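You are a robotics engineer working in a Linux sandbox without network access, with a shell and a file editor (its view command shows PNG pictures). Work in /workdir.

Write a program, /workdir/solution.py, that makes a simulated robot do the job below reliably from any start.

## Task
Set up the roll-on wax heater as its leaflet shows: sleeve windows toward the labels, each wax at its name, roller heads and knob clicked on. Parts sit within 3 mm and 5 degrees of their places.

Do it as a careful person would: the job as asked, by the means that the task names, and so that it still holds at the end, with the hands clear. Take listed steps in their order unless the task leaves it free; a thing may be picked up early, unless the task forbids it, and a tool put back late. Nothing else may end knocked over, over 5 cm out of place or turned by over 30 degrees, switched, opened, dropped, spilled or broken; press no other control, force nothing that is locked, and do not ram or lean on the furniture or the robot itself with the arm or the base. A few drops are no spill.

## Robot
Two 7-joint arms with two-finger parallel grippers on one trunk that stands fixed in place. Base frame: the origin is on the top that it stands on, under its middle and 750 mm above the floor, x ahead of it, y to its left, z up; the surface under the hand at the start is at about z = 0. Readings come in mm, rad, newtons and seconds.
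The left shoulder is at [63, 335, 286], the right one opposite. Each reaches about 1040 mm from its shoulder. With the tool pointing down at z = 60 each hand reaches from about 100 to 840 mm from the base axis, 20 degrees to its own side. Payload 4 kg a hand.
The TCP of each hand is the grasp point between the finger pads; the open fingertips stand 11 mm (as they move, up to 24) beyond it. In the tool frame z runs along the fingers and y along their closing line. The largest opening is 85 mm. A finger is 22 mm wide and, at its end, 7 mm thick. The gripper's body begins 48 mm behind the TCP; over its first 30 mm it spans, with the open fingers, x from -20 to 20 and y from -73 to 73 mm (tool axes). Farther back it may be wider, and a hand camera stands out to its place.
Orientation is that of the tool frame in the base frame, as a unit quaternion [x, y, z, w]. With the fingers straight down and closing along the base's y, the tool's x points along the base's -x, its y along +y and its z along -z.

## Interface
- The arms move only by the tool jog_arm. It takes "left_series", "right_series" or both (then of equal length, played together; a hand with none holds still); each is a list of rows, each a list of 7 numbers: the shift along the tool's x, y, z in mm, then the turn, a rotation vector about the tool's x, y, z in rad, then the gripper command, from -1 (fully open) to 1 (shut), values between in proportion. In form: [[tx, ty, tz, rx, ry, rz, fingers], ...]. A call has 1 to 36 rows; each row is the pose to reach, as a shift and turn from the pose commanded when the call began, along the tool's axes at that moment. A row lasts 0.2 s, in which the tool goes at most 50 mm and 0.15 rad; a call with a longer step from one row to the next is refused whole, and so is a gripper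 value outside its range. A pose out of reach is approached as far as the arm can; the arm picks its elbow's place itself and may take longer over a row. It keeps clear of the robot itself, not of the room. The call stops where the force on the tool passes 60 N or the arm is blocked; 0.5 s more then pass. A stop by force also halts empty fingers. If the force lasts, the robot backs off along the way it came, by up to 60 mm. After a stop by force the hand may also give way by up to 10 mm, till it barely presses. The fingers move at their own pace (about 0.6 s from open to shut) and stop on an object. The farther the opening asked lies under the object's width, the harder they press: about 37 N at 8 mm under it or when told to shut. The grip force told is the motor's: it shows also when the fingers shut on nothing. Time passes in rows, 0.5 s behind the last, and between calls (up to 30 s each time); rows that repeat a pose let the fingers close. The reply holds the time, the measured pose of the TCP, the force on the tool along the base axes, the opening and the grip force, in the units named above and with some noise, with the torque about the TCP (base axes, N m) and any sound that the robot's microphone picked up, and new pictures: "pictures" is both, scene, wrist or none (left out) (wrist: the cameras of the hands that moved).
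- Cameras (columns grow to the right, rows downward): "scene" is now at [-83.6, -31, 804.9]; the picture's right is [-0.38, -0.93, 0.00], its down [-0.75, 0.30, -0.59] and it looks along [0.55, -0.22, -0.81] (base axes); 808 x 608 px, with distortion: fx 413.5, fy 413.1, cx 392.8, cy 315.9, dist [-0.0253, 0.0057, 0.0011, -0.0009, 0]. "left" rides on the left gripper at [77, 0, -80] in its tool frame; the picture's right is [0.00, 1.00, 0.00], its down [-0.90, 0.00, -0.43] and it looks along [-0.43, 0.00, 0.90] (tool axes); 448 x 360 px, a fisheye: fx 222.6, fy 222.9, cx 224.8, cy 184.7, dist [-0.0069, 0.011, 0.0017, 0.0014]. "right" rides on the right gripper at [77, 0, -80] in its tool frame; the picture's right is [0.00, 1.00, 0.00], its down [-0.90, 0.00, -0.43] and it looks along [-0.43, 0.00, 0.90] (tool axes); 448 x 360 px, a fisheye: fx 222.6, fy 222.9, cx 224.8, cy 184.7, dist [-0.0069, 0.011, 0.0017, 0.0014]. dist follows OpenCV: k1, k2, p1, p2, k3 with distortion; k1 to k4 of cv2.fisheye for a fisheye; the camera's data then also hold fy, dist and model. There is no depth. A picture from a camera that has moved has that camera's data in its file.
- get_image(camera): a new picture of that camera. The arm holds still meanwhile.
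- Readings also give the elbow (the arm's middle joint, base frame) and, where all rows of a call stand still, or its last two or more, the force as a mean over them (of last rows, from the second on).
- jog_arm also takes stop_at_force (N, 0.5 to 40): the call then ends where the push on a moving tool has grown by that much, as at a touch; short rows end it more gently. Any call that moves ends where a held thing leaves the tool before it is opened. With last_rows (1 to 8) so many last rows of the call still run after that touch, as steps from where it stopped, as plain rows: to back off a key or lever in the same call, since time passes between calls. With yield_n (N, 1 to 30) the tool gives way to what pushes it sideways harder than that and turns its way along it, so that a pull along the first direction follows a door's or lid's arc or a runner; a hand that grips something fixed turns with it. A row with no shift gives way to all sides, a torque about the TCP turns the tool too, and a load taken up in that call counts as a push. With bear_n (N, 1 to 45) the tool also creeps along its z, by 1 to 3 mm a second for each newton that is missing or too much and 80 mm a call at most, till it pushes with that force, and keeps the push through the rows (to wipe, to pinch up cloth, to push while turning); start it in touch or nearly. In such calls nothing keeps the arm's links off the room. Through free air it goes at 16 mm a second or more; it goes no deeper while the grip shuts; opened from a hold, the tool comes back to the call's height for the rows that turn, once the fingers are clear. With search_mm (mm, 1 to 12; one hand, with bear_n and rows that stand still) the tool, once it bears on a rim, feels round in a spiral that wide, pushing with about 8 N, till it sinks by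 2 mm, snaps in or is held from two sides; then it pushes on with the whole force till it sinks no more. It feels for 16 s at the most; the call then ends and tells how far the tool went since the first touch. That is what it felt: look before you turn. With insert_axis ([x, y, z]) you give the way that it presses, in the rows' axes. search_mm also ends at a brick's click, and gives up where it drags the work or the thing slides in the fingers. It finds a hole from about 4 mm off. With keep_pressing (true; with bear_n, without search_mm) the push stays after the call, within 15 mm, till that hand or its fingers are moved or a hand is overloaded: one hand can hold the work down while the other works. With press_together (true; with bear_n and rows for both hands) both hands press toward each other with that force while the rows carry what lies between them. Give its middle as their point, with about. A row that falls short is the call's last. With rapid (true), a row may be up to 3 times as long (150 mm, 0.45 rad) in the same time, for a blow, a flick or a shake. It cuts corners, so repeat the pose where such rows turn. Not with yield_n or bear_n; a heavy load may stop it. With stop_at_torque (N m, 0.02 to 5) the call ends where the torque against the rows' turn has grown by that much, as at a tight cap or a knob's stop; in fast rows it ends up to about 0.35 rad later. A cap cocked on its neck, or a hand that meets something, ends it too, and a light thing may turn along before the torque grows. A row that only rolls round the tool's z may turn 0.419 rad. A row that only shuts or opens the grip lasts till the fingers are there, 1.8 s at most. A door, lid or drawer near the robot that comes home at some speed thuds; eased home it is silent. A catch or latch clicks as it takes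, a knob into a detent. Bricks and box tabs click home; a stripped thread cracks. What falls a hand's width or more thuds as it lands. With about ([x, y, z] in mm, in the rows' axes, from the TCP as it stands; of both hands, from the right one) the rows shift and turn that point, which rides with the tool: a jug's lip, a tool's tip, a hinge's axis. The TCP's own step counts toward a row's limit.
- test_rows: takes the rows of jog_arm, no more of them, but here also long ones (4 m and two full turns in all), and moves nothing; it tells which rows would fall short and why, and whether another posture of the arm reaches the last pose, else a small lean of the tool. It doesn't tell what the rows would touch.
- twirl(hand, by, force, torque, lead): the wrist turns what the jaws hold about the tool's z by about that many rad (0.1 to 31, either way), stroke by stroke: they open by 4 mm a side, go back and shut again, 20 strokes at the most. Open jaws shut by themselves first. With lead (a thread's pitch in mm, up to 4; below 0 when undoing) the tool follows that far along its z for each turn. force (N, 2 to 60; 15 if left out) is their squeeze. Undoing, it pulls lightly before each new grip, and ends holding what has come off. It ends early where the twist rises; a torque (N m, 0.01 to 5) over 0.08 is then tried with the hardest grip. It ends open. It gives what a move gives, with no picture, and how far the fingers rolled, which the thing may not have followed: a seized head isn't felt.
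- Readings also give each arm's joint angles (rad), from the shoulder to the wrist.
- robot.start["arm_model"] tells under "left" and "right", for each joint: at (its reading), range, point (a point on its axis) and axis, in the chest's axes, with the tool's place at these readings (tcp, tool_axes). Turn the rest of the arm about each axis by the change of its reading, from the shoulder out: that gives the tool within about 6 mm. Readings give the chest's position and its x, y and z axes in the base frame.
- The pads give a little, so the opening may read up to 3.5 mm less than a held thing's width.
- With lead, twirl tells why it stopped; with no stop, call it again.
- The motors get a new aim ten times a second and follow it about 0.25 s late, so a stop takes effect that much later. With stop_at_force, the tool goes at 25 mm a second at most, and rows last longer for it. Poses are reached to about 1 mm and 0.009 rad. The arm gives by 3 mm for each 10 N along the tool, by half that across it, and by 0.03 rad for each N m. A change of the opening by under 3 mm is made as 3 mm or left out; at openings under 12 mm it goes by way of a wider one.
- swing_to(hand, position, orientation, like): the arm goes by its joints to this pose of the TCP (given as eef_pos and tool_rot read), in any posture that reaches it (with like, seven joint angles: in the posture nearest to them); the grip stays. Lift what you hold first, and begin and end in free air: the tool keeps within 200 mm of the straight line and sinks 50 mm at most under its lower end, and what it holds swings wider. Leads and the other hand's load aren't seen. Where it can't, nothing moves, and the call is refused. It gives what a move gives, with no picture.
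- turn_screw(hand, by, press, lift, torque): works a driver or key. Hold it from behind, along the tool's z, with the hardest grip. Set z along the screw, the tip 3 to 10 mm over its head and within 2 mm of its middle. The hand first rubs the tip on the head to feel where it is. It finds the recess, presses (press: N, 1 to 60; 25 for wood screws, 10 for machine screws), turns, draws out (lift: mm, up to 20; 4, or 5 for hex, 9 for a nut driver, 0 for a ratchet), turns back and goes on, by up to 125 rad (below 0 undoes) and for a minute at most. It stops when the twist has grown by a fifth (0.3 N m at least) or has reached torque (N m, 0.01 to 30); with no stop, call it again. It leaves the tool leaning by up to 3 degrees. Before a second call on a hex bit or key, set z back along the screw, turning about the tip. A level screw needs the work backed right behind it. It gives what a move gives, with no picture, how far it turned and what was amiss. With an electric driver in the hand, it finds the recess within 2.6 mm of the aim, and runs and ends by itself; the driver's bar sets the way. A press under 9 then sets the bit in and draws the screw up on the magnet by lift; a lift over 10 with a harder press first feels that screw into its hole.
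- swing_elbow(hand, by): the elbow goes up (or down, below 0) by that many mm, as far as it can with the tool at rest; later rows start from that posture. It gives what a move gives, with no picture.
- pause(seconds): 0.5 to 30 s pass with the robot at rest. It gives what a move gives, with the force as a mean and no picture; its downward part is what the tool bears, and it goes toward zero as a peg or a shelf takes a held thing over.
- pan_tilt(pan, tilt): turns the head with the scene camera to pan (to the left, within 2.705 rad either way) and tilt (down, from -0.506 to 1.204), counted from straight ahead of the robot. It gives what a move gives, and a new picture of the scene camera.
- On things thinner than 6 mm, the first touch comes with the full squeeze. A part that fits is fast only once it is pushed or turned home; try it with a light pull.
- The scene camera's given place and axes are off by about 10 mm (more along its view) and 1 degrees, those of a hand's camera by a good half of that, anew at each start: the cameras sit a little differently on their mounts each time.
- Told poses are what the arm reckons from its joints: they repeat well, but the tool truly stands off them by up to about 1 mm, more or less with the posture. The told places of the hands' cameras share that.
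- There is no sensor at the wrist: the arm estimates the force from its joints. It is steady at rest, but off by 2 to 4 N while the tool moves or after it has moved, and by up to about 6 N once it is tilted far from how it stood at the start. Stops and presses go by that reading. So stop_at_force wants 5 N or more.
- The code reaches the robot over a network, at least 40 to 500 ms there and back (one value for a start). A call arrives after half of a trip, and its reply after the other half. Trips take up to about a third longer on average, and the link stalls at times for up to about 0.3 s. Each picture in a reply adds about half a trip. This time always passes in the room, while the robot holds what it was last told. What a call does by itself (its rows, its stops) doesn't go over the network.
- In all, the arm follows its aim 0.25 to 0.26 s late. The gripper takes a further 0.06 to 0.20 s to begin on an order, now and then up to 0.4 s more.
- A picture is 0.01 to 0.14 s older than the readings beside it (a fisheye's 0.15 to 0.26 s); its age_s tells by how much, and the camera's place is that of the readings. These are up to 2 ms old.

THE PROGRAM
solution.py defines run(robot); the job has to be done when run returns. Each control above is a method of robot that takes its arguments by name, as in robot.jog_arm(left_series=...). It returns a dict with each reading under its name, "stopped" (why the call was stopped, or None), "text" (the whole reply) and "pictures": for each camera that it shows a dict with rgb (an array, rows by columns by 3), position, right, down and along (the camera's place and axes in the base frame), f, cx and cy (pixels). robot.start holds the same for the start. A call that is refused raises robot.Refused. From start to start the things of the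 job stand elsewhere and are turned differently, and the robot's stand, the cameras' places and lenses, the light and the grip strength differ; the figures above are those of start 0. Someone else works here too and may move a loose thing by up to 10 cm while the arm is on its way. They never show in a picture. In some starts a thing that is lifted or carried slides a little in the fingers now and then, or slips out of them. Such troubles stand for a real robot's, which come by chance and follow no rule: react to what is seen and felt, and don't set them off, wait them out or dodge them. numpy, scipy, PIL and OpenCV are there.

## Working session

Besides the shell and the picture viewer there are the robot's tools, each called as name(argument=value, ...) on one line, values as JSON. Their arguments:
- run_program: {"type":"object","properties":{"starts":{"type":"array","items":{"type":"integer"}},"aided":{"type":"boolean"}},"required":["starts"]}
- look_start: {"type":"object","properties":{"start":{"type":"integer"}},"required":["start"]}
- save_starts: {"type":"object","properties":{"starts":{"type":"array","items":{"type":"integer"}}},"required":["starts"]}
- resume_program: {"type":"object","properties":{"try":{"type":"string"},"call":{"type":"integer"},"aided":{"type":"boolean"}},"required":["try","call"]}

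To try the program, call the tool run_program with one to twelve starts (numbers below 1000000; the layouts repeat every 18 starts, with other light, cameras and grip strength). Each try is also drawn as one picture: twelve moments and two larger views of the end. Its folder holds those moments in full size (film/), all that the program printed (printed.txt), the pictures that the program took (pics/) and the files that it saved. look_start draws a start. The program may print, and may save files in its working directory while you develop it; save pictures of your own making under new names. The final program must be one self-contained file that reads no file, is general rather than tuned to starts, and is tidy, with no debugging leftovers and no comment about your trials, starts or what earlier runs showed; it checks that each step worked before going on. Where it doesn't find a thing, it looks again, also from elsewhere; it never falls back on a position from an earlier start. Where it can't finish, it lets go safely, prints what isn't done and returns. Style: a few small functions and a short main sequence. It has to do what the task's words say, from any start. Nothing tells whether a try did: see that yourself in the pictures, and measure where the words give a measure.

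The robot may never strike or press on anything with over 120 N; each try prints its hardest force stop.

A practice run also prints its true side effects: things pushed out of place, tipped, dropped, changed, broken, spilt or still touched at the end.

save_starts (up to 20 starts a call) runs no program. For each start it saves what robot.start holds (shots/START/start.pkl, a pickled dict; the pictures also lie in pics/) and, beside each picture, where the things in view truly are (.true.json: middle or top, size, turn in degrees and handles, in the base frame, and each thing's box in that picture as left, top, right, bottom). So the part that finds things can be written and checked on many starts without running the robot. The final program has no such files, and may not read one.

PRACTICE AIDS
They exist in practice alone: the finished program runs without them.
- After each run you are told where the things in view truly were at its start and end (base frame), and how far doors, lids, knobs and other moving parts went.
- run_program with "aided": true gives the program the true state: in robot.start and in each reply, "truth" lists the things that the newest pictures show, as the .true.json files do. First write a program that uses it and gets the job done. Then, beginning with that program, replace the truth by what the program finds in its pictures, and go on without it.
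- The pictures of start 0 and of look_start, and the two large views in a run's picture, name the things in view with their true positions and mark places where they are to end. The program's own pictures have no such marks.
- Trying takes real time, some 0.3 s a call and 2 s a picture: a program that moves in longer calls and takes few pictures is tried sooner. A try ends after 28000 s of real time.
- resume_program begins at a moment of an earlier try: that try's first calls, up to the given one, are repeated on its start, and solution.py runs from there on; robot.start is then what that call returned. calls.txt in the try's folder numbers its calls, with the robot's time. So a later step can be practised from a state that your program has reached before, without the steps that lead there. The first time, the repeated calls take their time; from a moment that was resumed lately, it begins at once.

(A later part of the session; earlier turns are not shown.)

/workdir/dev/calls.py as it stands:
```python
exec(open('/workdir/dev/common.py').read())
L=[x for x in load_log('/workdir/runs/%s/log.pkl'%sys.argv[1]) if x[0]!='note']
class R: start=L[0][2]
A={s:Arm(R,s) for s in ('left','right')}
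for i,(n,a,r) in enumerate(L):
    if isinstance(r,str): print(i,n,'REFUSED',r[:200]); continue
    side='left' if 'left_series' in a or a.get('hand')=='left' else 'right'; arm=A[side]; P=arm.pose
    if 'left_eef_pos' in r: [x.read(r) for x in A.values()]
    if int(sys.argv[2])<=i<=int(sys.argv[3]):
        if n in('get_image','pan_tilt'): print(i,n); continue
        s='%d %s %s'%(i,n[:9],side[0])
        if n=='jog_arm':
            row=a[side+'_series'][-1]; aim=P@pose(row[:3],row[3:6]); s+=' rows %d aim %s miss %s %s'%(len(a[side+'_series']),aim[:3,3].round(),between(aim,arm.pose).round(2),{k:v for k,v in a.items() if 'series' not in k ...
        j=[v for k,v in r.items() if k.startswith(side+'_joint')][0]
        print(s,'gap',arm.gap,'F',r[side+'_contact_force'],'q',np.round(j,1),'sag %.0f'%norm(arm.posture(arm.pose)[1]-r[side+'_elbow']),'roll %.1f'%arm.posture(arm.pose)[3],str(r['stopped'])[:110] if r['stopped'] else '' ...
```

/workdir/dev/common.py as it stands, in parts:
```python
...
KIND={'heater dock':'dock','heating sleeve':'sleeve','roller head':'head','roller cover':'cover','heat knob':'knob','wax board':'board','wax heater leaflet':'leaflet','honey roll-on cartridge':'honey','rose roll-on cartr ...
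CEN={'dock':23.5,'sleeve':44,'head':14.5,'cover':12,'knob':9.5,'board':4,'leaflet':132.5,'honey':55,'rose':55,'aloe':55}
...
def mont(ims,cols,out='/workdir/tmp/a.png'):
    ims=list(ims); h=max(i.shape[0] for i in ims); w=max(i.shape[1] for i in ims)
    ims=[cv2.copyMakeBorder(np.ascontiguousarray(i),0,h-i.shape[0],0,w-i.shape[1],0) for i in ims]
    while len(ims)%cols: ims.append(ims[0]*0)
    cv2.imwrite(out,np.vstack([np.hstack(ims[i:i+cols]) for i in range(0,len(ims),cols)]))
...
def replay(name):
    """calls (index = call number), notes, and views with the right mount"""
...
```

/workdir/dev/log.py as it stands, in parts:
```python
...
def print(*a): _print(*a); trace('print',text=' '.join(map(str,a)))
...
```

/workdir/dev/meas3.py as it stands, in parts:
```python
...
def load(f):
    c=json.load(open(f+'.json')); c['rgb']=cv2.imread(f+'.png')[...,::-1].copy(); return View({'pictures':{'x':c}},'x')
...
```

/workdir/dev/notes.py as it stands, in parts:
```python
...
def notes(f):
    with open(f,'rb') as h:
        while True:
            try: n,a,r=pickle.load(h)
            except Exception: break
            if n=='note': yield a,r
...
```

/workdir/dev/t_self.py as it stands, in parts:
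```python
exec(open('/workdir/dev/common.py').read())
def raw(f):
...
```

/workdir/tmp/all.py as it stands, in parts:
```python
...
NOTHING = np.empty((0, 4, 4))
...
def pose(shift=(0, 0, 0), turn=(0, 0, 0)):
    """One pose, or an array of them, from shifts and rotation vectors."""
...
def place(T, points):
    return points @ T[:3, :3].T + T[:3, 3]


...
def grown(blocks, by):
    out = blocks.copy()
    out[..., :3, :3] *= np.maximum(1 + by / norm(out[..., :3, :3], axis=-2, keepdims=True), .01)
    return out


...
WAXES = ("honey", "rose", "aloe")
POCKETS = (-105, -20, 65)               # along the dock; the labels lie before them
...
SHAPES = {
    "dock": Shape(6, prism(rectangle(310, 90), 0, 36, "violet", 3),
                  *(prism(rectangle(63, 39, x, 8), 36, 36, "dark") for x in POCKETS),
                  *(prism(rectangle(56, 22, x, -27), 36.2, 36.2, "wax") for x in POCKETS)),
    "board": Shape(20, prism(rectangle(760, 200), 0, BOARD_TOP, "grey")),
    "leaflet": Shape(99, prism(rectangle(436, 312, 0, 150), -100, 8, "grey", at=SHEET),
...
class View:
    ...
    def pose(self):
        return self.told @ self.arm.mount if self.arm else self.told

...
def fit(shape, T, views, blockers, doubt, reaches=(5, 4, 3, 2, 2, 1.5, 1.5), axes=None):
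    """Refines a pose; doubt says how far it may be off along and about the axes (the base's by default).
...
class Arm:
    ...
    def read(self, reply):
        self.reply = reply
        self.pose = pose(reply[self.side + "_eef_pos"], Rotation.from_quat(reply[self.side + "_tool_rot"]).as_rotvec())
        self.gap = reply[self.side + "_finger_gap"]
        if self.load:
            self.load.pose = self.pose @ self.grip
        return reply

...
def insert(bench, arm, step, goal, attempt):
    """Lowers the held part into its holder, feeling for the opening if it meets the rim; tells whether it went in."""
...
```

```bash
cd /workdir && python3 dev/notes.py 015_start15 0 50 stock | cut -c1-200; python3 dev/notes.py 015_start15 425 530 | grep -v " dock " | cut -c1-220
```

```text
43 stock things=
   dock 0.78 [ 461. -246.    7.] yaw -45 tilt 0
   leaflet 1.00 [ 545. -173.    0.] yaw -44 tilt 0
   sleeve 0.87 [172. -38.   7.] yaw -164 tilt 0
   sleeve 0.83 [285.  49.   5.] yaw 106 tilt 14
   sleeve 0.81 [ 141. -149.    5.] yaw 54 tilt 9
   aloe 0.80 [ 716. -526.    7.] yaw 161 tilt 0
   rose 0.78 [ 476. -591.   -1.] yaw 66 tilt 0
   cover 0.77 [ 356. -357.    4.] yaw 28 tilt 9
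   knob 0.75 [ 253. -246.    5.] yaw -2 tilt 20
   cover 0.74 [353. -72.   6.] yaw 25 tilt 1
   honey 0.72 [ 437. -384.    6.] yaw 77 tilt 0
   cover 0.71 [ 229. -157.    6.] yaw 107 tilt 1
   head 0.70 [ 534. -485.    7.] yaw 135 tilt 2
   head 0.69 [ 572. -429.    9.] yaw 30 tilt 2
   head 0.68 [ 689. -408.    9.] yaw 48 tilt 2
   board 0.62 [ 432. -275.   -2.] yaw -45 tilt 0 mount=[-4.6  5.   7.4] y1 t0
427 inspect kind=cover lost=False found=0.66 [353.5 -72.4   7.9] y25 t0
427 move name=aloe cover side=right cost=5.09 seats=True skew=0 grip=[ 0.   0.  31.3] y90 t180 end=[ 514.1 -285.7  147.3] y-45 t0 part=[353.5 -72.4   7.9] y25 t0
430 pick n=70 score=0.68 off=[0.1 -0.2 -0.1 | -0.1 0.0 0.6]
433 shut gap=56.10 off=[0.5 -0.2 0.1 | 0.1 0.1 -0.1]
436 load n=54 kept=0.66 slid=0.69 off=[-0.8 -0.0 -0.5 | -0.0 0.1 0.0]
436 holder n=141 score=0.51 off=[-0.4 -0.9 0.0 | 0.0 -0.0 -0.1]
438 load n=54 kept=0.62 slid=0.65 off=[-0.0 0.0 -0.1 | -0.0 0.1 0.0]
438 holder n=80 score=0.45 off=[0.1 -1.5 0.0 | 0.0 0.0 0.1]
440 touch over=10.65 off=[0.1 1.1 -10.7 | 0.0 -0.1 -0.2]
441 spiral over=10.55 off=[0.1 -1.5 -10.6 | -0.4 0.4 0.8] why=
442 load n=54 kept=0.62 slid=0.63 off=[0.2 -0.0 0.1 | -0.0 0.1 0.0]
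442 in over=10.46 clicked=False
445 load n=54 kept=0.62 slid=0.64 off=[-0.2 -0.1 0.1 | -0.0 0.1 0.0]
445 holder n=97 score=0.43 off=[-0.8 0.6 -0.0 | -0.0 -0.0 -0.0]
447 load n=54 kept=0.62 slid=0.65 off=[-0.1 0.1 -0.2 | 0.0 0.1 -0.0]
447 holder n=80 score=0.43 off=[0.4 -1.6 0.0 | 0.0 0.0 0.2]
449 touch over=10.49 off=[0.9 0.5 -10.5 | -0.3 0.1 0.2]
450 spiral over=10.29 off=[0.6 -0.3 -10.3 | -0.5 0.2 0.6] why=
451 load n=54 kept=0.63 slid=0.63 off=[-0.0 0.1 -0.1 | -0.0 0.1 0.0]
451 in over=10.39 clicked=False
454 load n=54 kept=0.61 slid=0.63 off=[0.1 -0.0 0.1 | 0.0 0.1 -0.0]
454 holder n=95 score=0.51 off=[-0.1 -1.1 0.0 | -0.0 -0.0 -0.1]
456 load n=54 kept=0.62 slid=0.64 off=[-0.0 -0.1 0.1 | 0.0 0.1 -0.0]
456 holder n=80 score=0.42 off=[-0.1 0.4 -0.0 | -0.0 -0.0 -0.3]
458 touch over=10.40 off=[-0.1 0.4 -10.4 | -0.3 0.1 -0.0]
459 spiral over=10.30 off=[-4.3 -1.5 -10.2 | -0.5 0.4 -0.2] why=
460 load n=54 kept=0.65 slid=0.67 off=[-0.1 0.1 -0.3 | -0.0 0.1 0.0]
460 in over=10.61 clicked=False
463 load n=54 kept=0.64 slid=0.66 off=[-0.2 0.1 0.1 | 0.0 -0.0 -0.0]
463 holder n=120 score=0.48 off=[0.2 -0.3 0.0 | -0.0 0.0 0.5]
465 load n=54 kept=0.63 slid=0.64 off=[-0.1 -0.1 -0.1 | -0.0 0.0 -0.0]
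465 holder n=80 score=0.45 off=[-0.1 0.3 -0.0 | -0.0 -0.0 -0.2]
467 touch over=10.58 off=[-0.3 -0.1 -10.6 | -0.3 -0.4 -0.1]
468 spiral over=11.18 off=[2.0 5.9 -11.2 | 0.3 0.2 -0.1] why=
469 load n=54 kept=0.58 slid=0.58 off=[0.3 -0.1 0.2 | 0.0 0.0 -0.0]
469 in over=10.92 clicked=False
471 print text=aloe cover: the aloe cover does not go in
475 load n=54 kept=0.52 slid=0.63 off=[-0.5 0.0 -0.7 | -0.0 3.2 0.0]
477 down touched=True off=[-0.0 0.9 -1.1 | -0.1 -0.1 0.2]
484 inspect kind=cover lost=False found=0.66 [ 574.3 -500.3    6.7] y164 t1
484 move name=aloe cover side=right cost=2.96 seats=True skew=0 grip=[-0.  0. 29.] y180 t180 end=[ 517.4 -283.3  147.3] y134 t0 part=[ 574.3 -500.3    6.7] y164 t1
486 pick n=64 score=0.65 off=[0.8 -0.2 -0.0 | 0.1 0.1 -0.3]
489 shut gap=32.00 off=[0.3 0.3 -0.9 | -0.4 0.1 0.3]
492 load n=47 kept=0.52 slid=0.56 off=[1.0 0.1 0.8 | -0.0 -0.1 0.0]
492 holder n=64 score=0.45 off=[0.8 -0.9 0.0 | 0.0 0.0 0.1]
494 load n=47 kept=0.53 slid=0.57 off=[0.1 0.1 0.2 | -0.0 -0.2 0.0]
494 holder n=46 score=0.38 off=[0.4 -0.4 0.0 | 0.0 0.0 0.0]
496 touch over=11.40 off=[0.6 -0.3 -11.4 | -0.4 0.5 0.3]
497 spiral over=11.30 off=[0.3 -2.5 -11.3 | 0.1 0.2 1.0] why=
498 load n=47 kept=0.59 slid=0.64 off=[-0.0 -0.1 0.2 | 0.0 -0.2 -0.0]
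498 in over=11.06 clicked=False
501 load n=48 kept=0.52 slid=0.58 off=[-0.2 0.1 -0.1 | 0.0 -0.2 0.0]
501 holder n=58 score=0.41 off=[-1.0 -0.7 0.0 | 0.0 0.0 0.2]
503 load n=47 kept=0.54 slid=0.57 off=[0.1 -0.1 -0.0 | -0.0 -0.2 -0.0]
503 holder n=48 score=0.40 off=[-0.0 -0.1 0.0 | 0.0 0.0 -0.0]
505 touch over=11.17 off=[0.3 -0.7 -11.2 | 0.1 0.2 -0.0]
506 spiral over=11.17 off=[-0.1 -0.9 -11.2 | -0.0 0.6 1.2] why=
507 load n=47 kept=0.59 slid=0.61 off=[0.4 -0.1 0.6 | -0.0 -0.1 -0.0]
507 in over=10.61 clicked=False
510 load n=47 kept=0.54 slid=0.56 off=[-0.4 0.0 -0.1 | -0.0 -0.2 0.0]
510 holder n=58 score=0.45 off=[0.5 0.6 -0.0 | -0.0 -0.0 -0.2]
512 load n=47 kept=0.58 slid=0.59 off=[0.3 -0.0 -0.0 | -0.0 -0.2 -0.0]
512 holder n=48 score=0.41 off=[-0.2 0.0 0.0 | 0.0 0.0 -0.0]
514 touch over=10.88 off=[0.4 0.4 -10.9 | -0.1 -0.0 0.0]
515 spiral over=10.38 off=[-1.5 5.3 -10.4 | -0.5 0.0 0.0] why=
516 load n=47 kept=0.62 slid=0.63 off=[-0.1 0.2 0.2 | 0.0 -0.1 0.1]
516 in over=10.20 clicked=False
519 load n=47 kept=0.54 slid=0.55 off=[0.1 -0.1 0.1 | -0.0 -0.2 -0.0]
519 holder n=61 score=0.40 off=[0.2 0.5 -0.0 | -0.0 -0.0 -0.1]
521 load n=47 kept=0.58 slid=0.58 off=[-0.1 -0.0 -0.2 | -0.0 -0.1 -0.0]
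521 holder n=48 score=0.38 off=[-0.0 -0.1 0.0 | 0.0 0.0 0.1]
523 touch over=10.82 off=[0.6 -0.7 -10.8 | -0.2 0.0 0.1]
524 spiral over=11.22 off=[3.3 -6.1 -11.1 | -0.2 -0.5 -0.2] why=
525 load n=48 kept=0.53 slid=0.54 off=[0.2 0.2 0.2 | 0.0 0.0 0.0]
525 in over=11.01 clicked=False
527 print text=aloe cover: the aloe cover does not go in
529 load n=47 kept=0.29 slid=0.45 off=[-1.1 -0.2 3.7 | -0.0 1.3 -0.0]
```

```bash
cd /workdir && python3 dev/notes.py 015_start15 43 426 move,holder,check,spiral,print | cut -c1-200 | grep -A6 -E "aloe|honey cover|rose cover" | cut -c1-190; cat > dev/t_15.py <<'EOF'
exec(open('/workdir/dev/common.py').read())
calls,N,V,arms=replay('015_start15')
last=None
for i,v in V.items():
    s=[(t['name'][:6],t['centre'],t['yaw']) for t in v.truth if 'dock' in t['name']]
    if s and s!=last and i<600: print(i,s); last=s
for i in (438,447,494): print(i,[(t['name'],t['centre'],t['yaw'],t['tilt']) for t in V[i].truth if norm(np.array(t['centre'][:2])-(519,-286))<20])
mont([cv2.resize(V[i].picture['rgb'][::-1,::-1,::-1][40:300,70:380],None,fx=2.2,fy=2.2,interpolation=cv2.INTER_CUBIC) for i in (436,438,442,492)],2)
EOF
python3 dev/t_15.py
```

```text
174 move name=aloe sleeve side=right cost=4.81 seats=False skew=0 grip=[ 6.7 -0.  83.6] y-0 t150 end=[247.5  -7.    7.4] y-45 t0 part=[ 141.9 -148.5    5.2] y54 t9
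192 move name=aloe sleeve side=right cost=2.94 seats=True skew=0 grip=[ 0.  -0.  85.4] y-0 t180 end=[ 513.8 -286.3   23.4] y-45 t0 part=[248.3  -5.2   8.5] y-46 t0
213 check score=0.85 off=[-0.6 -0.6 0.3 | -0.1 0.1 -0.2]
218 move name=honey cartridge side=right cost=2.94 seats=True skew=0 grip=[ -0.    0.  105.5] y180 t180 end=[ 393.  -166.1   33.4] y-45 t0 part=[ 437.1 -383.8    7.9] y75 t0
228 holder n=43 score=0.72 off=[0.8 -0.0 0.0 | 0.0 0.0 -0.1]
230 holder n=54 score=0.73 off=[-0.1 -0.2 -0.0 | 0.0 0.0 -0.1]
233 spiral over=-0.35 off=[-0.7 -0.7 0.4 | -0.8 0.1 -0.7] why=
240 check score=0.73 off=[-0.1 2.5 0.8 | 1.8 0.1 0.2]
--
271 move name=aloe cartridge side=right cost=3.42 seats=True skew=0 grip=[  3.8   0.  105. ] y180 t165 end=[ 513.2 -286.3   33.4] y135 t0 part=[ 716.1 -526.2    7.6] y161 t0
279 holder n=21 score=0.58 off=[0.1 -0.2 -0.0 | 0.0 0.0 -0.0]
281 holder n=20 score=0.56 off=[-0.0 0.2 0.0 | -0.0 -0.0 0.0]
289 check score=0.72 off=[-0.9 -2.7 -0.0 | -1.3 0.3 -0.1]
297 move name=honey roller head side=right cost=3.49 seats=True skew=0 grip=[ 0.  -0.  25.7] y-0 t180 end=[ 395.  -165.4  135.4] y-45 t0 part=[ 689.2 -408.5    7.8] y48 t0
305 holder n=31 score=0.60 off=[-0.4 -1.5 -0.0 | 0.0 0.0 -0.2]
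307 holder n=19 score=0.62 off=[-0.2 -0.3 -0.0 | 0.0 0.0 -0.1]
--
351 move name=aloe roller head side=right cost=3.45 seats=True skew=0 grip=[-0.   0.  25.7] y180 t180 end=[ 515.4 -286.2  135.3] y135 t0 part=[ 534.3 -484.5    7.7] y135 t0
359 holder n=33 score=0.64 off=[0.7 1.0 -0.0 | -0.0 0.0 -0.1]
361 holder n=19 score=0.68 off=[0.2 -0.0 -0.0 | -0.0 0.0 -0.0]
371 check score=0.69 off=[0.4 -0.0 0.0 | -0.5 0.6 -0.2]
376 move name=honey cover side=right cost=3.58 seats=True skew=0 grip=[ 4.4 -0.  28.4] y-0 t165 end=[ 393.3 -166.   147.4] y135 t0 part=[ 356.2 -355.7    5.6] y28 t11
384 holder n=100 score=0.71 off=[0.5 -0.3 -0.0 | 0.0 -0.0 0.2]
387 holder n=60 score=0.62 off=[0.4 0.1 0.0 | 0.0 0.0 -0.0]
396 check score=0.64 off=[0.4 -0.4 -0.6 | 0.1 0.3 0.1]
403 move name=rose cover side=right cost=3.78 seats=True skew=0 grip=[ 4.4 -0.  28.4] y-0 t165 end=[ 455.3 -225.7  147.3] y134 t0 part=[ 229.8 -156.3    8. ] y107 t0
411 holder n=98 score=0.66 off=[0.0 -0.3 -0.0 | 0.0 -0.0 -0.1]
413 holder n=60 score=0.58 off=[0.3 0.1 0.0 | 0.0 0.0 -0.0]
422 check score=0.69 off=[0.6 -0.5 0.3 | 0.2 0.5 -1.0]
5 [('heater', [461.0, -246.0, 32.0], -45.0)]
92 [('heater', [462.0, -246.0, 32.0], -45.0)]
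507 [('heater', [463.0, -246.0, 32.0], -45.0)]
438 [('heating sleeve', [514.0, -286.0, 68.0], -45.0, 0), ('aloe roll-on cartridge', [513.0, -286.0, 89.0], -45.0, 0), ('roller cover', [516.0, -283.0, 190.0], 134.0, 0), ('roller head', [513.0, -286.0, 151.0], -46.0, 0)]
447 [('heating sleeve', [514.0, -286.0, 68.0], -45.0, 0), ('aloe roll-on cartridge', [514.0, -286.0, 89.0], -45.0, 0), ('roller cover', [517.0, -283.0, 190.0], 134.0, 1), ('roller head', [514.0, -286.0, 150.0], -46.0, 0)]
494 [('heating sleeve', [514.0, -286.0, 68.0], -45.0, 0), ('aloe roll-on cartridge', [514.0, -286.0, 89.0], -45.0, 0), ('roller cover', [517.0, -283.0, 190.0], -46.0, 1), ('roller head', [514.0, -286.0, 150.0], -45.0, 0)]
```

View /workdir/tmp/a.png

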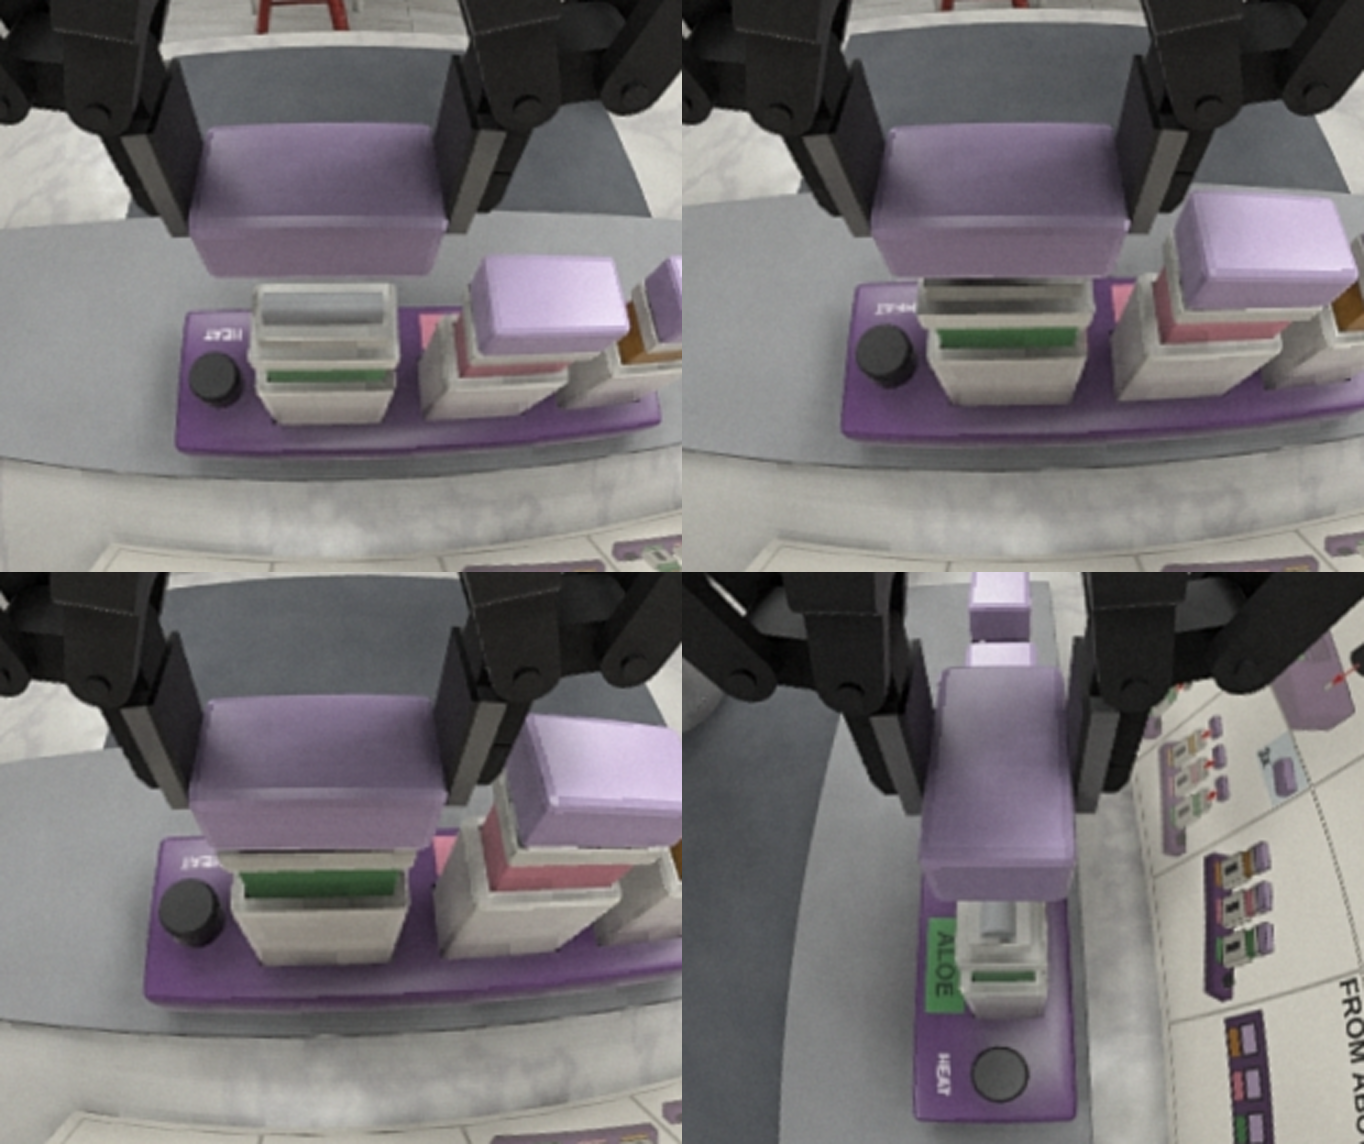

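```bash
cd /workdir && cat > dev/spirals.py <<'EOF'
import pickle,sys,glob,re
for d in sorted(x for a in sys.argv[1:] for x in glob.glob('/workdir/runs/'+a)):
    i=-1; name=None; k=0
    with open(d+'/log.pkl','rb') as h:
        while True:
            try: n,a,r=pickle.load(h)
            except Exception: break
            if n=='note':
                if a=='move': name=r['name']
                continue
            i+=1
            if 'search_mm' in a and isinstance(r,dict):
                k+=1
                if k<12: print(d[14:],i,name,a['search_mm'],[l[:230] for l in r['text'].split('\n') if 'search' in l or 'felt' in l or 'spiral' in l or 'stopped' in l or 'sank' in l])
EOF
python3 dev/spirals.py 015_start15 015_start16; python3 dev/notes.py 015_start16 225 345 | grep -v " dock " | cut -c1-220
```

```text
015_start15 162 rose sleeve 3 ['stopped in row 1 (right hand): it sank and bears again, or is held from two sides; the commanded pose is now the measured one']
015_start15 233 honey cartridge 3 []
015_start15 258 rose cartridge 3 []
015_start15 441 aloe cover 3 []
015_start15 450 aloe cover 4 []
015_start15 459 aloe cover 5 []
015_start15 468 aloe cover 6 []
015_start15 497 aloe cover 3 []
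015_start15 506 aloe cover 4 []
015_start15 515 aloe cover 5 []
015_start15 524 aloe cover 6 []
015_start16 119 rose sleeve 3 ['stopped in row 1 (right hand): it sank and bears again, or is held from two sides; the commanded pose is now the measured one']
015_start16 145 aloe sleeve 3 ['stopped in row 1 (right hand): it sank and bears again, or is held from two sides; the commanded pose is now the measured one']
015_start16 210 honey cartridge 3 []
015_start16 237 rose cartridge 3 []
015_start16 266 aloe cartridge 3 []
015_start16 275 aloe cartridge 4 []
015_start16 284 aloe cartridge 5 []
015_start16 293 aloe cartridge 6 []
226 pick n=97 score=0.70 off=[0.2 -0.1 0.0 | -0.0 -0.1 -0.3]
229 shut gap=26.00 off=[-0.1 -0.2 -0.6 | -0.1 -0.1 0.3]
232 load n=80 kept=0.64 slid=0.65 off=[0.4 -0.0 0.3 | 0.0 0.1 0.0]
232 holder n=63 score=0.67 off=[0.1 -0.2 -0.0 | 0.0 -0.0 0.1]
234 load n=79 kept=0.68 slid=0.70 off=[-0.0 0.2 0.1 | -0.0 -0.1 0.1]
234 holder n=59 score=0.68 off=[0.0 -0.2 -0.0 | 0.0 -0.0 0.1]
236 touch over=78.13 off=[-0.5 0.1 -78.1 | -0.2 -0.1 -0.1]
237 spiral over=0.33 off=[1.6 -0.1 -0.3 | -0.1 -0.0 0.0] why=
238 load n=44 kept=0.60 slid=0.61 off=[-0.1 -0.0 -0.0 | -0.0 -0.0 -0.0]
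238 in over=0.35 clicked=False
244 check score=0.77 off=[-0.0 0.8 0.3 | 0.4 -0.6 -0.0]
249 inspect kind=aloe lost=False found=0.82 [ 798.3 -514.3    8.3] y35 t0
249 move name=aloe cartridge side=right cost=4.72 seats=True skew=0 grip=[-10.    0.   88.2] y180 t165 end=[ 453.2 -253.8   34.3] y-39 t0 part=[ 798.3 -514.3    8.3] y35 t0
251 pick n=94 score=0.80 off=[0.3 0.0 -0.0 | -0.1 -0.2 -0.4]
254 shut gap=26.00 off=[0.2 0.2 0.1 | 0.1 0.2 0.1]
259 load n=48 kept=0.36 slid=0.50 off=[-1.7 -0.1 -11.3 | -0.1 -0.7 0.0]
259 holder n=77 score=0.68 off=[-0.2 -0.5 -0.0 | 0.0 -0.0 0.1]
262 load n=78 kept=0.45 slid=0.67 off=[5.7 0.5 14.8 | 0.0 0.3 0.1]
262 holder n=65 score=0.75 off=[-0.7 -1.3 -0.0 | 0.0 -0.0 -0.2]
265 touch over=77.55 off=[-19.5 1.0 -75.0 | -0.3 0.1 0.1]
266 spiral over=77.65 off=[-19.1 3.0 -75.3 | -0.2 -0.0 1.0] why=
267 load n=78 kept=0.70 slid=0.69 off=[-0.1 -0.2 -0.3 | -0.1 0.2 -0.0]
267 in over=77.96 clicked=False
270 load n=77 kept=0.64 slid=0.64 off=[0.1 -0.3 0.0 | -0.1 0.0 -0.0]
270 holder n=70 score=0.82 off=[0.3 1.3 0.0 | -0.0 0.0 -0.4]
272 load n=78 kept=0.70 slid=0.69 off=[0.2 0.2 0.1 | 0.0 0.0 0.1]
272 holder n=67 score=0.77 off=[0.1 0.1 -0.0 | 0.0 0.0 -0.0]
274 touch over=10.94 off=[-3.0 0.4 -10.5 | 0.1 0.4 -0.4]
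275 spiral over=11.34 off=[-5.3 2.3 -10.3 | 0.6 0.7 0.9] why=
277 load n=46 kept=0.63 slid=0.64 off=[-0.1 0.0 -0.3 | 0.0 -0.0 -0.0]
277 in over=11.27 clicked=False
279 load n=77 kept=0.40 slid=0.41 off=[0.0 0.0 -0.2 | 0.0 -0.1 -0.0]
279 holder n=69 score=0.22 off=[-0.5 -0.3 -0.0 | -0.0 -0.0 -0.1]
281 load n=77 kept=0.38 slid=0.39 off=[0.1 0.0 -0.1 | -0.0 -0.0 0.0]
281 holder n=67 score=0.29 off=[-0.2 0.0 0.0 | -0.0 -0.0 0.0]
283 touch over=31.80 off=[-8.1 0.8 -30.8 | 0.2 -0.0 0.0]
284 spiral over=25.50 off=[-1.6 -2.0 -26.0 | -0.4 -0.4 0.2] why=
286 load n=46 kept=0.61 slid=0.62 off=[0.6 -0.0 0.1 | -0.0 -0.4 0.0]
286 in over=12.70 clicked=False
288 load n=76 kept=0.39 slid=0.40 off=[0.3 -0.2 0.1 | -0.1 -0.2 0.0]
288 holder n=65 score=0.24 off=[0.0 -0.0 -0.0 | -0.0 0.0 0.0]
290 load n=78 kept=0.41 slid=0.41 off=[-0.2 0.2 -0.2 | 0.1 0.0 0.0]
290 holder n=68 score=0.25 off=[0.2 0.2 0.0 | -0.0 0.0 0.1]
292 touch over=30.26 off=[-7.4 0.4 -29.4 | -0.1 0.1 0.2]
293 spiral over=28.86 off=[-4.1 -2.0 -28.7 | -0.3 -1.0 0.8] why=
295 load n=54 kept=0.53 slid=0.59 off=[-0.2 0.1 0.7 | 0.1 -2.8 -0.1]
295 in over=28.43 clicked=False
296 print text=aloe cartridge: the aloe cartridge does not go in
299 load n=79 kept=0.42 slid=0.43 off=[0.1 -0.0 0.0 | 0.0 0.0 0.0]
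302 down touched=True off=[-3.2 -0.5 -19.8 | 0.1 0.2 0.2]
316 inspect kind=aloe lost=False found=None
320 search kind=aloe left=3 things=
   
331 search kind=aloe left=2 things=
   
```

```bash
cd /workdir && python3 - <<'EOF'
exec(open('/workdir/dev/common.py').read())
calls,N,V,arms=replay('015_start15')
for i in (233,441,450,459,468): print(i,calls[i][2]['time']-calls[i-1][2]['time'],calls[i][2]['text'].split('\n')[-2:],[k for k in calls[i][2] if not k.startswith(('left','right'))])
EOF
```

```text
233 11.399999999999977 ['chest axes: [[1.0, 0.0, 0.0001], [0.0, 1.0, 0.0], [-0.0001, 0.0, 1.0]]', 'head pan, tilt: [0.093, 0.979]'] ['stopped', 'text', 'time', 'the right tool went since the first touch', 'chest position', 'chest axes', 'head pan, tilt', 'truth', 'pictures']
441 17.299999999999955 ['chest axes: [[1.0, 0.0, 0.0001], [0.0, 1.0, -0.0001], [-0.0001, 0.0001, 1.0]]', 'head pan, tilt: [0.093, 0.979]'] ['stopped', 'text', 'time', 'the right tool went since the first touch', 'chest position', 'chest axes', 'head pan, tilt', 'truth', 'pictures']
450 17.200000000000045 ['chest axes: [[1.0, 0.0, 0.0001], [0.0, 1.0, -0.0001], [-0.0001, 0.0001, 1.0]]', 'head pan, tilt: [0.093, 0.979]'] ['stopped', 'text', 'time', 'the right tool went since the first touch', 'chest position', 'chest axes', 'head pan, tilt', 'truth', 'pictures']
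459 17.200000000000045 ['chest axes: [[1.0, 0.0, 0.0001], [0.0, 1.0, -0.0001], [-0.0001, 0.0001, 1.0]]', 'head pan, tilt: [0.093, 0.979]'] ['stopped', 'text', 'time', 'the right tool went since the first touch', 'chest position', 'chest axes', 'head pan, tilt', 'truth', 'pictures']
468 17.200000000000045 ['chest axes: [[1.0, 0.0, 0.0001], [0.0, 1.0, -0.0001], [-0.0001, 0.0001, 1.0]]', 'head pan, tilt: [0.093, 0.979]'] ['stopped', 'text', 'time', 'the right tool went since the first touch', 'chest position', 'chest axes', 'head pan, tilt', 'truth', 'pictures']
```

```bash
cd /workdir && cat > dev/t_hold.py <<'EOF'
exec(open('/workdir/dev/common.py').read())
from collections import defaultdict
OFF={'sleeve':(8,16),'cart':(8,26),'head':(8,128)}
R=defaultdict(list)
for r in sorted(x[14:] for a in sys.argv[1:] for x in glob.glob('/workdir/runs/'+a)):
    calls,N,V,arms=replay(r); st=[d for t,d in N if t=='stock'][0]; D0=st['things'][0][2]; k=0
    for t,d in N:
        if t=='move': name=d['name']; k=0
        if t!='holder': continue
        k+=1
        if k>4: continue
        v=V[d['call']]
        if not (v.arm.mount!=np.eye(4)).any(): continue
        wax=name.split()[0]; what=name.split()[-1]; x=POCKETS[WAXES.index(wax)]
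        hk,lk,z={'cartridge':('sleeve',wax,16),'head':(wax,'head',26),'cover':('head','cover',128)}[what]
        td=[t for t in v.truth if 'dock' in t['name']]
        if not td: continue
        D=pose((np.array(td[0]['centre'])-place(D0,23.5*Z))*(1,1,0))@D0
        nom=D@pose((x,8,z)); c=place(nom,CEN[hk]*Z)
        th=[t for t in v.truth if KIND.get(t['name'])==hk and norm(np.array(t['centre'])-c)<6]
        tl=[t for t in v.truth if KIND.get(t['name'])==lk and norm((np.array(t['centre'])-c)[:2])<15]
        if not th or not tl: continue
        L=pose(tl[0]['centre'],np.radians(tl[0]['yaw'])*Z)@pose(-CEN[lk]*Z)
        L,s=fit(SHAPES[lk],L,[v],NOTHING,(1,.5,1,.01,.02,.01),(3,2,2,1.5),v.tool)
        others=[D@pose((xx,8,16))@SHAPES['sleeve'].blocks for xx in POCKETS]
        bl=grown(np.concatenate([L@SHAPES[lk].blocks,*others]),-1)
        D,s=fit(SHAPES['dock'],D,[v],bl,(3,3,.1,.0005,.0005,.02)); nom=D@pose((x,8,z))
        bl=grown(np.concatenate([L@SHAPES[lk].blocks,*[o for o,xx in zip(others,POCKETS) if xx!=x or hk!='sleeve']]),-1)
        rel=np.array(tl[0]['centre'])-th[0]['centre']
        def err(T): return (inv(D)[:3,:3]@((place(L,CEN[lk]*Z)-place(T,CEN[hk]*Z))-rel))[:2]
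        R[what,'nominal'].append(err(nom))
        for nm,sg,re in (('wide',1.2,(5,4,3,2,2,1.5,1.5)),('narrow',1.2,(2.5,2,1.5,1.5)),('tight',.4,(2.5,2,1.5,1.5)),('tight.25',.25,(2.5,2,1.5,1.5))):
            T,s=fit(SHAPES[hk],nom,[v],bl,(sg,sg,.05,.0005,.0005,.015),re); R[what,nm].append(err(T))
for k in sorted(R): e=np.array(R[k]); print(k,len(e),'mean',e.mean(0),'rms',np.sqrt((e**2).mean(0)),'max',abs(e).max(0))
EOF
python3 dev/t_hold.py '014*' '015*'
```

```text
('cartridge', 'narrow') 70 mean [0.16 0.07] rms [0.53 0.46] max [1.47 1.06]
('cartridge', 'nominal') 70 mean [0.07 0.02] rms [0.63 0.57] max [1.57 1.42]
('cartridge', 'tight') 70 mean [0.1  0.03] rms [0.57 0.5 ] max [1.42 1.24]
('cartridge', 'tight.25') 70 mean [0.08 0.03] rms [0.6  0.53] max [1.52 1.31]
('cartridge', 'wide') 70 mean [0.16 0.07] rms [0.53 0.46] max [1.51 1.06]
('cover', 'narrow') 114 mean [-0.19 -0.01] rms [0.61 0.59] max [1.95 4.  ]
('cover', 'nominal') 114 mean [-0.39 -0.25] rms [0.87 0.73] max [1.94 3.16]
('cover', 'tight') 114 mean [-0.3  -0.14] rms [0.75 0.64] max [1.61 3.7 ]
('cover', 'tight.25') 114 mean [-0.35 -0.19] rms [0.82 0.67] max [1.84 3.46]
('cover', 'wide') 114 mean [-0.15  0.03] rms [0.59 0.59] max [2.04 4.04]
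('head', 'narrow') 60 mean [0.17 0.05] rms [0.48 0.42] max [1.25 0.88]
('head', 'nominal') 60 mean [0.12 0.07] rms [0.6  0.57] max [1.34 1.48]
('head', 'tight') 60 mean [0.14 0.07] rms [0.56 0.47] max [1.32 1.3 ]
('head', 'tight.25') 60 mean [0.13 0.07] rms [0.58 0.52] max [1.34 1.42]
('head', 'wide') 60 mean [0.16 0.05] rms [0.48 0.42] max [1.25 0.88]
```

```bash
cd /workdir && sed -i "s/R\[what,nm\].append(err(T))/R[what,nm].append(err(T))\n            if nm=='narrow' and abs(err(T)).max()>1.3: print(r,d['call'],name,err(T),err(nom),'load err',place(L,CEN[lk]*Z)-tl[0]['centre'],'holder err',place(T,CEN[hk]*Z)-th[0]['centre'],'%.2f'%score(s))/" dev/t_hold.py && python3 dev/t_hold.py '014*' '015*' | grep start
```

```text
014_start11 427 rose cover [-1.43 -0.77] [-1.56 -0.83] load err [-1.    0.24  0.43] holder err [ 0.56 -0.22 -0.32] 0.56
014_start5 363 aloe cartridge [ 1.47 -0.11] [0.5  0.09] load err [-0.16 -0.36 -0.24] holder err [-1.12  0.76 -0.12] 0.70
015_start15 436 aloe cover [-0.17 -4.  ] [-0.53 -3.16] load err [ 0.4  -0.41  0.04] holder err [ 3.33  2.31 -1.28] 0.51
015_start6 220 rose cartridge [1.36 0.39] [ 0.69 -0.06] load err [-0.43 -0.37 -0.04] holder err [-1.67  0.31  0.08] 0.61
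015_start6 412 honey cover [0.15 1.36] [0.34 0.52] load err [-0.19 -0.13 -0.16] holder err [-1.25 -0.99  0.75] 0.51
015_start6 467 aloe cover [-1.95 -0.12] [-1.08 -0.9 ] load err [-0.89  0.41  0.59] holder err [ 0.57 -0.89  0.42] 0.36
```

```bash
cd /workdir && python3 dev/notes.py 015_start15 380 470 dock | cut -c1-120; cat > dev/t_dk.py <<'EOF'
import sys,glob,numpy as np
sys.path.insert(0,'/workdir/dev'); from notes import notes
O=[]
for d in sorted(x for a in sys.argv[1:] for x in glob.glob('/workdir/runs/'+a)):
    for t,x in notes(d+'/log.pkl'):
        if t=='dock':
            O.append(np.abs(x['off'][:2]).max())
            if O[-1]>1.6 and x['call']<480: print(d[14:],x['call'],x['n'],round(x['score'],2),x['off'][:2].round(1),np.degrees(x['off'][5]).round(1))
print(np.percentile(O,[50,90,97]))
EOF
python3 dev/t_dk.py '014*' '015*'
```

```text
384 dock n=135 score=0.77 off=[-0.3 0.6 0.0 | 0.0 0.0 -0.1]
387 dock n=135 score=0.68 off=[0.2 -0.1 -0.0 | 0.0 -0.0 -0.1]
396 dock n=396 score=0.71 off=[0.4 0.3 -0.0 | 0.0 -0.0 0.1]
411 dock n=140 score=0.80 off=[-0.3 -0.2 -0.0 | 0.0 0.0 -0.1]
413 dock n=100 score=0.81 off=[-0.0 0.0 -0.0 | 0.0 -0.0 0.1]
422 dock n=352 score=0.72 off=[0.2 -0.4 -0.0 | 0.0 -0.0 0.1]
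436 dock n=131 score=0.60 off=[-0.4 1.9 0.0 | -0.0 -0.0 0.2]
438 dock n=125 score=0.50 off=[0.1 -1.0 -0.0 | -0.0 -0.0 -0.0]
445 dock n=129 score=0.56 off=[-0.4 1.5 0.0 | -0.0 0.0 -0.1]
447 dock n=104 score=0.60 off=[0.4 -2.0 -0.0 | 0.0 0.0 -0.4]
454 dock n=127 score=0.53 off=[-0.0 -0.4 -0.0 | 0.0 0.0 -0.1]
456 dock n=126 score=0.48 off=[-0.2 0.3 -0.0 | -0.0 -0.0 0.1]
463 dock n=127 score=0.53 off=[0.1 -0.1 -0.0 | 0.0 0.0 -0.3]
465 dock n=126 score=0.49 off=[0.0 -0.0 0.0 | -0.0 -0.0 0.3]
015_start15 436 131 0.6 [-0.4  1.9] 0.2
015_start15 447 104 0.6 [ 0.4 -2. ] -0.4
[0.27178965 0.58056926 0.86722573]
```

```bash
cd /workdir && python3 dev/calls.py 015_start16 254 266 | cut -c1-250; python3 - <<'EOF'
exec(open('/workdir/dev/common.py').read())
calls,N,V,arms=replay('015_start16')
for i in (259,262,267):
    t=[t for t in V[i].truth if 'aloe' in t['name']][0]; print(i,place(inv(V[i].tool),np.array(t['centre'])),t['tilt'],t['yaw'])
m=[d for t,d in N if t=='move' and d['call']==249][0]; print(place(inv(m['grip']),55*Z))
mont([cv2.resize(V[i].picture['rgb'][::-1,::-1,::-1],None,fx=1.5,fy=1.5,interpolation=cv2.INTER_CUBIC) for i in (259,262)],2)
EOF
```

```text
254 jog_arm r rows 1 aim [ 790. -519.   96.] miss [ 0.33 -0.22 -0.29 -0.    0.    0.  ]  gap 26.0 F [0.4, -1.4, -1.6] q [-0.3  1.2  0.4  0.5 -0.6  1.3 -2.1] sag 27 roll -2.2  
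255 jog_arm r rows 3 aim [ 790. -520.  121.] miss [ 0.54 -0.27 -0.56  0.   -0.   -0.  ]  gap 26.0 F [0.3, 0.1, -0.9] q [-0.3  1.2  0.4  0.5 -0.6  1.4 -2.1] sag 24 roll -2.2  
256 jog_arm r rows 30 aim [ 605. -384.  260.] miss [ 0.31  0.8  -0.58  0.   -0.   -0.  ]  gap 26.0 F [1.2, -0.4, -3.3] q [-0.1  0.5  0.   1.4 -0.   1.  -0. ] sag 3 roll -0.1  
257 jog_arm r rows 30 aim [ 445. -248.  246.] miss [ 0.18 -0.62  0.18 -0.    0.   -0.  ]  gap 26.0 F [0.4, -1.3, -2.6] q [-0.   0.2 -0.5  1.9  0.4  1.   1.8] sag 42 roll 1.9  
258 jog_arm r rows 1 aim [ 445. -248.  246.] miss [ 0.01 -0.42 -0.08 -0.    0.   -0.  ]  gap 26.0 F [0.4, -1.4, -2.6] q [-0.   0.2 -0.5  1.9  0.4  1.   1.8] sag 42 roll 1.9  
259 get_image
260 jog_arm r rows 4 aim [ 447. -248.  203.] miss [ -5.57   3.82 -20.91  -0.    -0.02   0.  ]  gap 26.0 F [-6.1, -3.9, 39.9] q [-0.   0.3 -0.5  1.9  0.5  0.9  1.7] sag 46 roll 1.9  
261 jog_arm r rows 1 aim [ 447. -248.  203.] miss [-1.95  1.68 -0.78 -0.02 -0.    0.  ]  gap 26.0 F [-3.4, -4.8, 41.0] q [-0.   0.3 -0.5  2.   0.5  0.8  1.7] sag 50 roll 1.9  
262 get_image
263 jog_arm r rows 3 aim [ 449. -248.  210.] miss [ 1.44  1.39  5.47 -0.    0.   -0.  ]  gap 26.0 F [-0.2, 0.4, 28.1] q [-0.   0.3 -0.5  2.   0.5  0.9  1.7] sag 51 roll 1.9  
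264 jog_arm r rows 1 aim [ 449. -248.  210.] miss [ 1.33  0.53  5.29 -0.01  0.    0.  ]  gap 26.0 F [4.0, 2.5, 17.6] q [-0.   0.3 -0.5  2.   0.5  0.9  1.7] sag 51 roll 1.9  
265 jog_arm r rows 29 aim [ 449. -248.  119.] miss [-21.56   0.96 -82.79  -0.01   0.     0.  ] {'stop_at_force': 8} gap 26.0 F [1.7, -0.6, 1.1] q [-0.   0.3 -0.5  2.   0.5  0.9  1.7] sag 51 roll 1.9 stopped in row 3 (right hand): the force on the too
266 jog_arm r rows 1 aim [ 450. -248.  204.] miss [ 0.47  2.04 -0.21  0.   -0.    0.02] {'bear_n': 15, 'search_mm': 3, 'insert_axis': [0.25090207938298614, -0.00544047876213119, 0.9679971837521705]} gap 26.0 F [-1.5, -0.4, 2.9] q [-0.   0.3 -0.5  2. 
259 [ 7.44  0.98 58.67] 1 -39.0
262 [ 3.47  0.48 38.79] 2 -39.0
267 [ 2.83 -0.1  38.12] 1 -40.0
[-1.04  0.   34.67]
```

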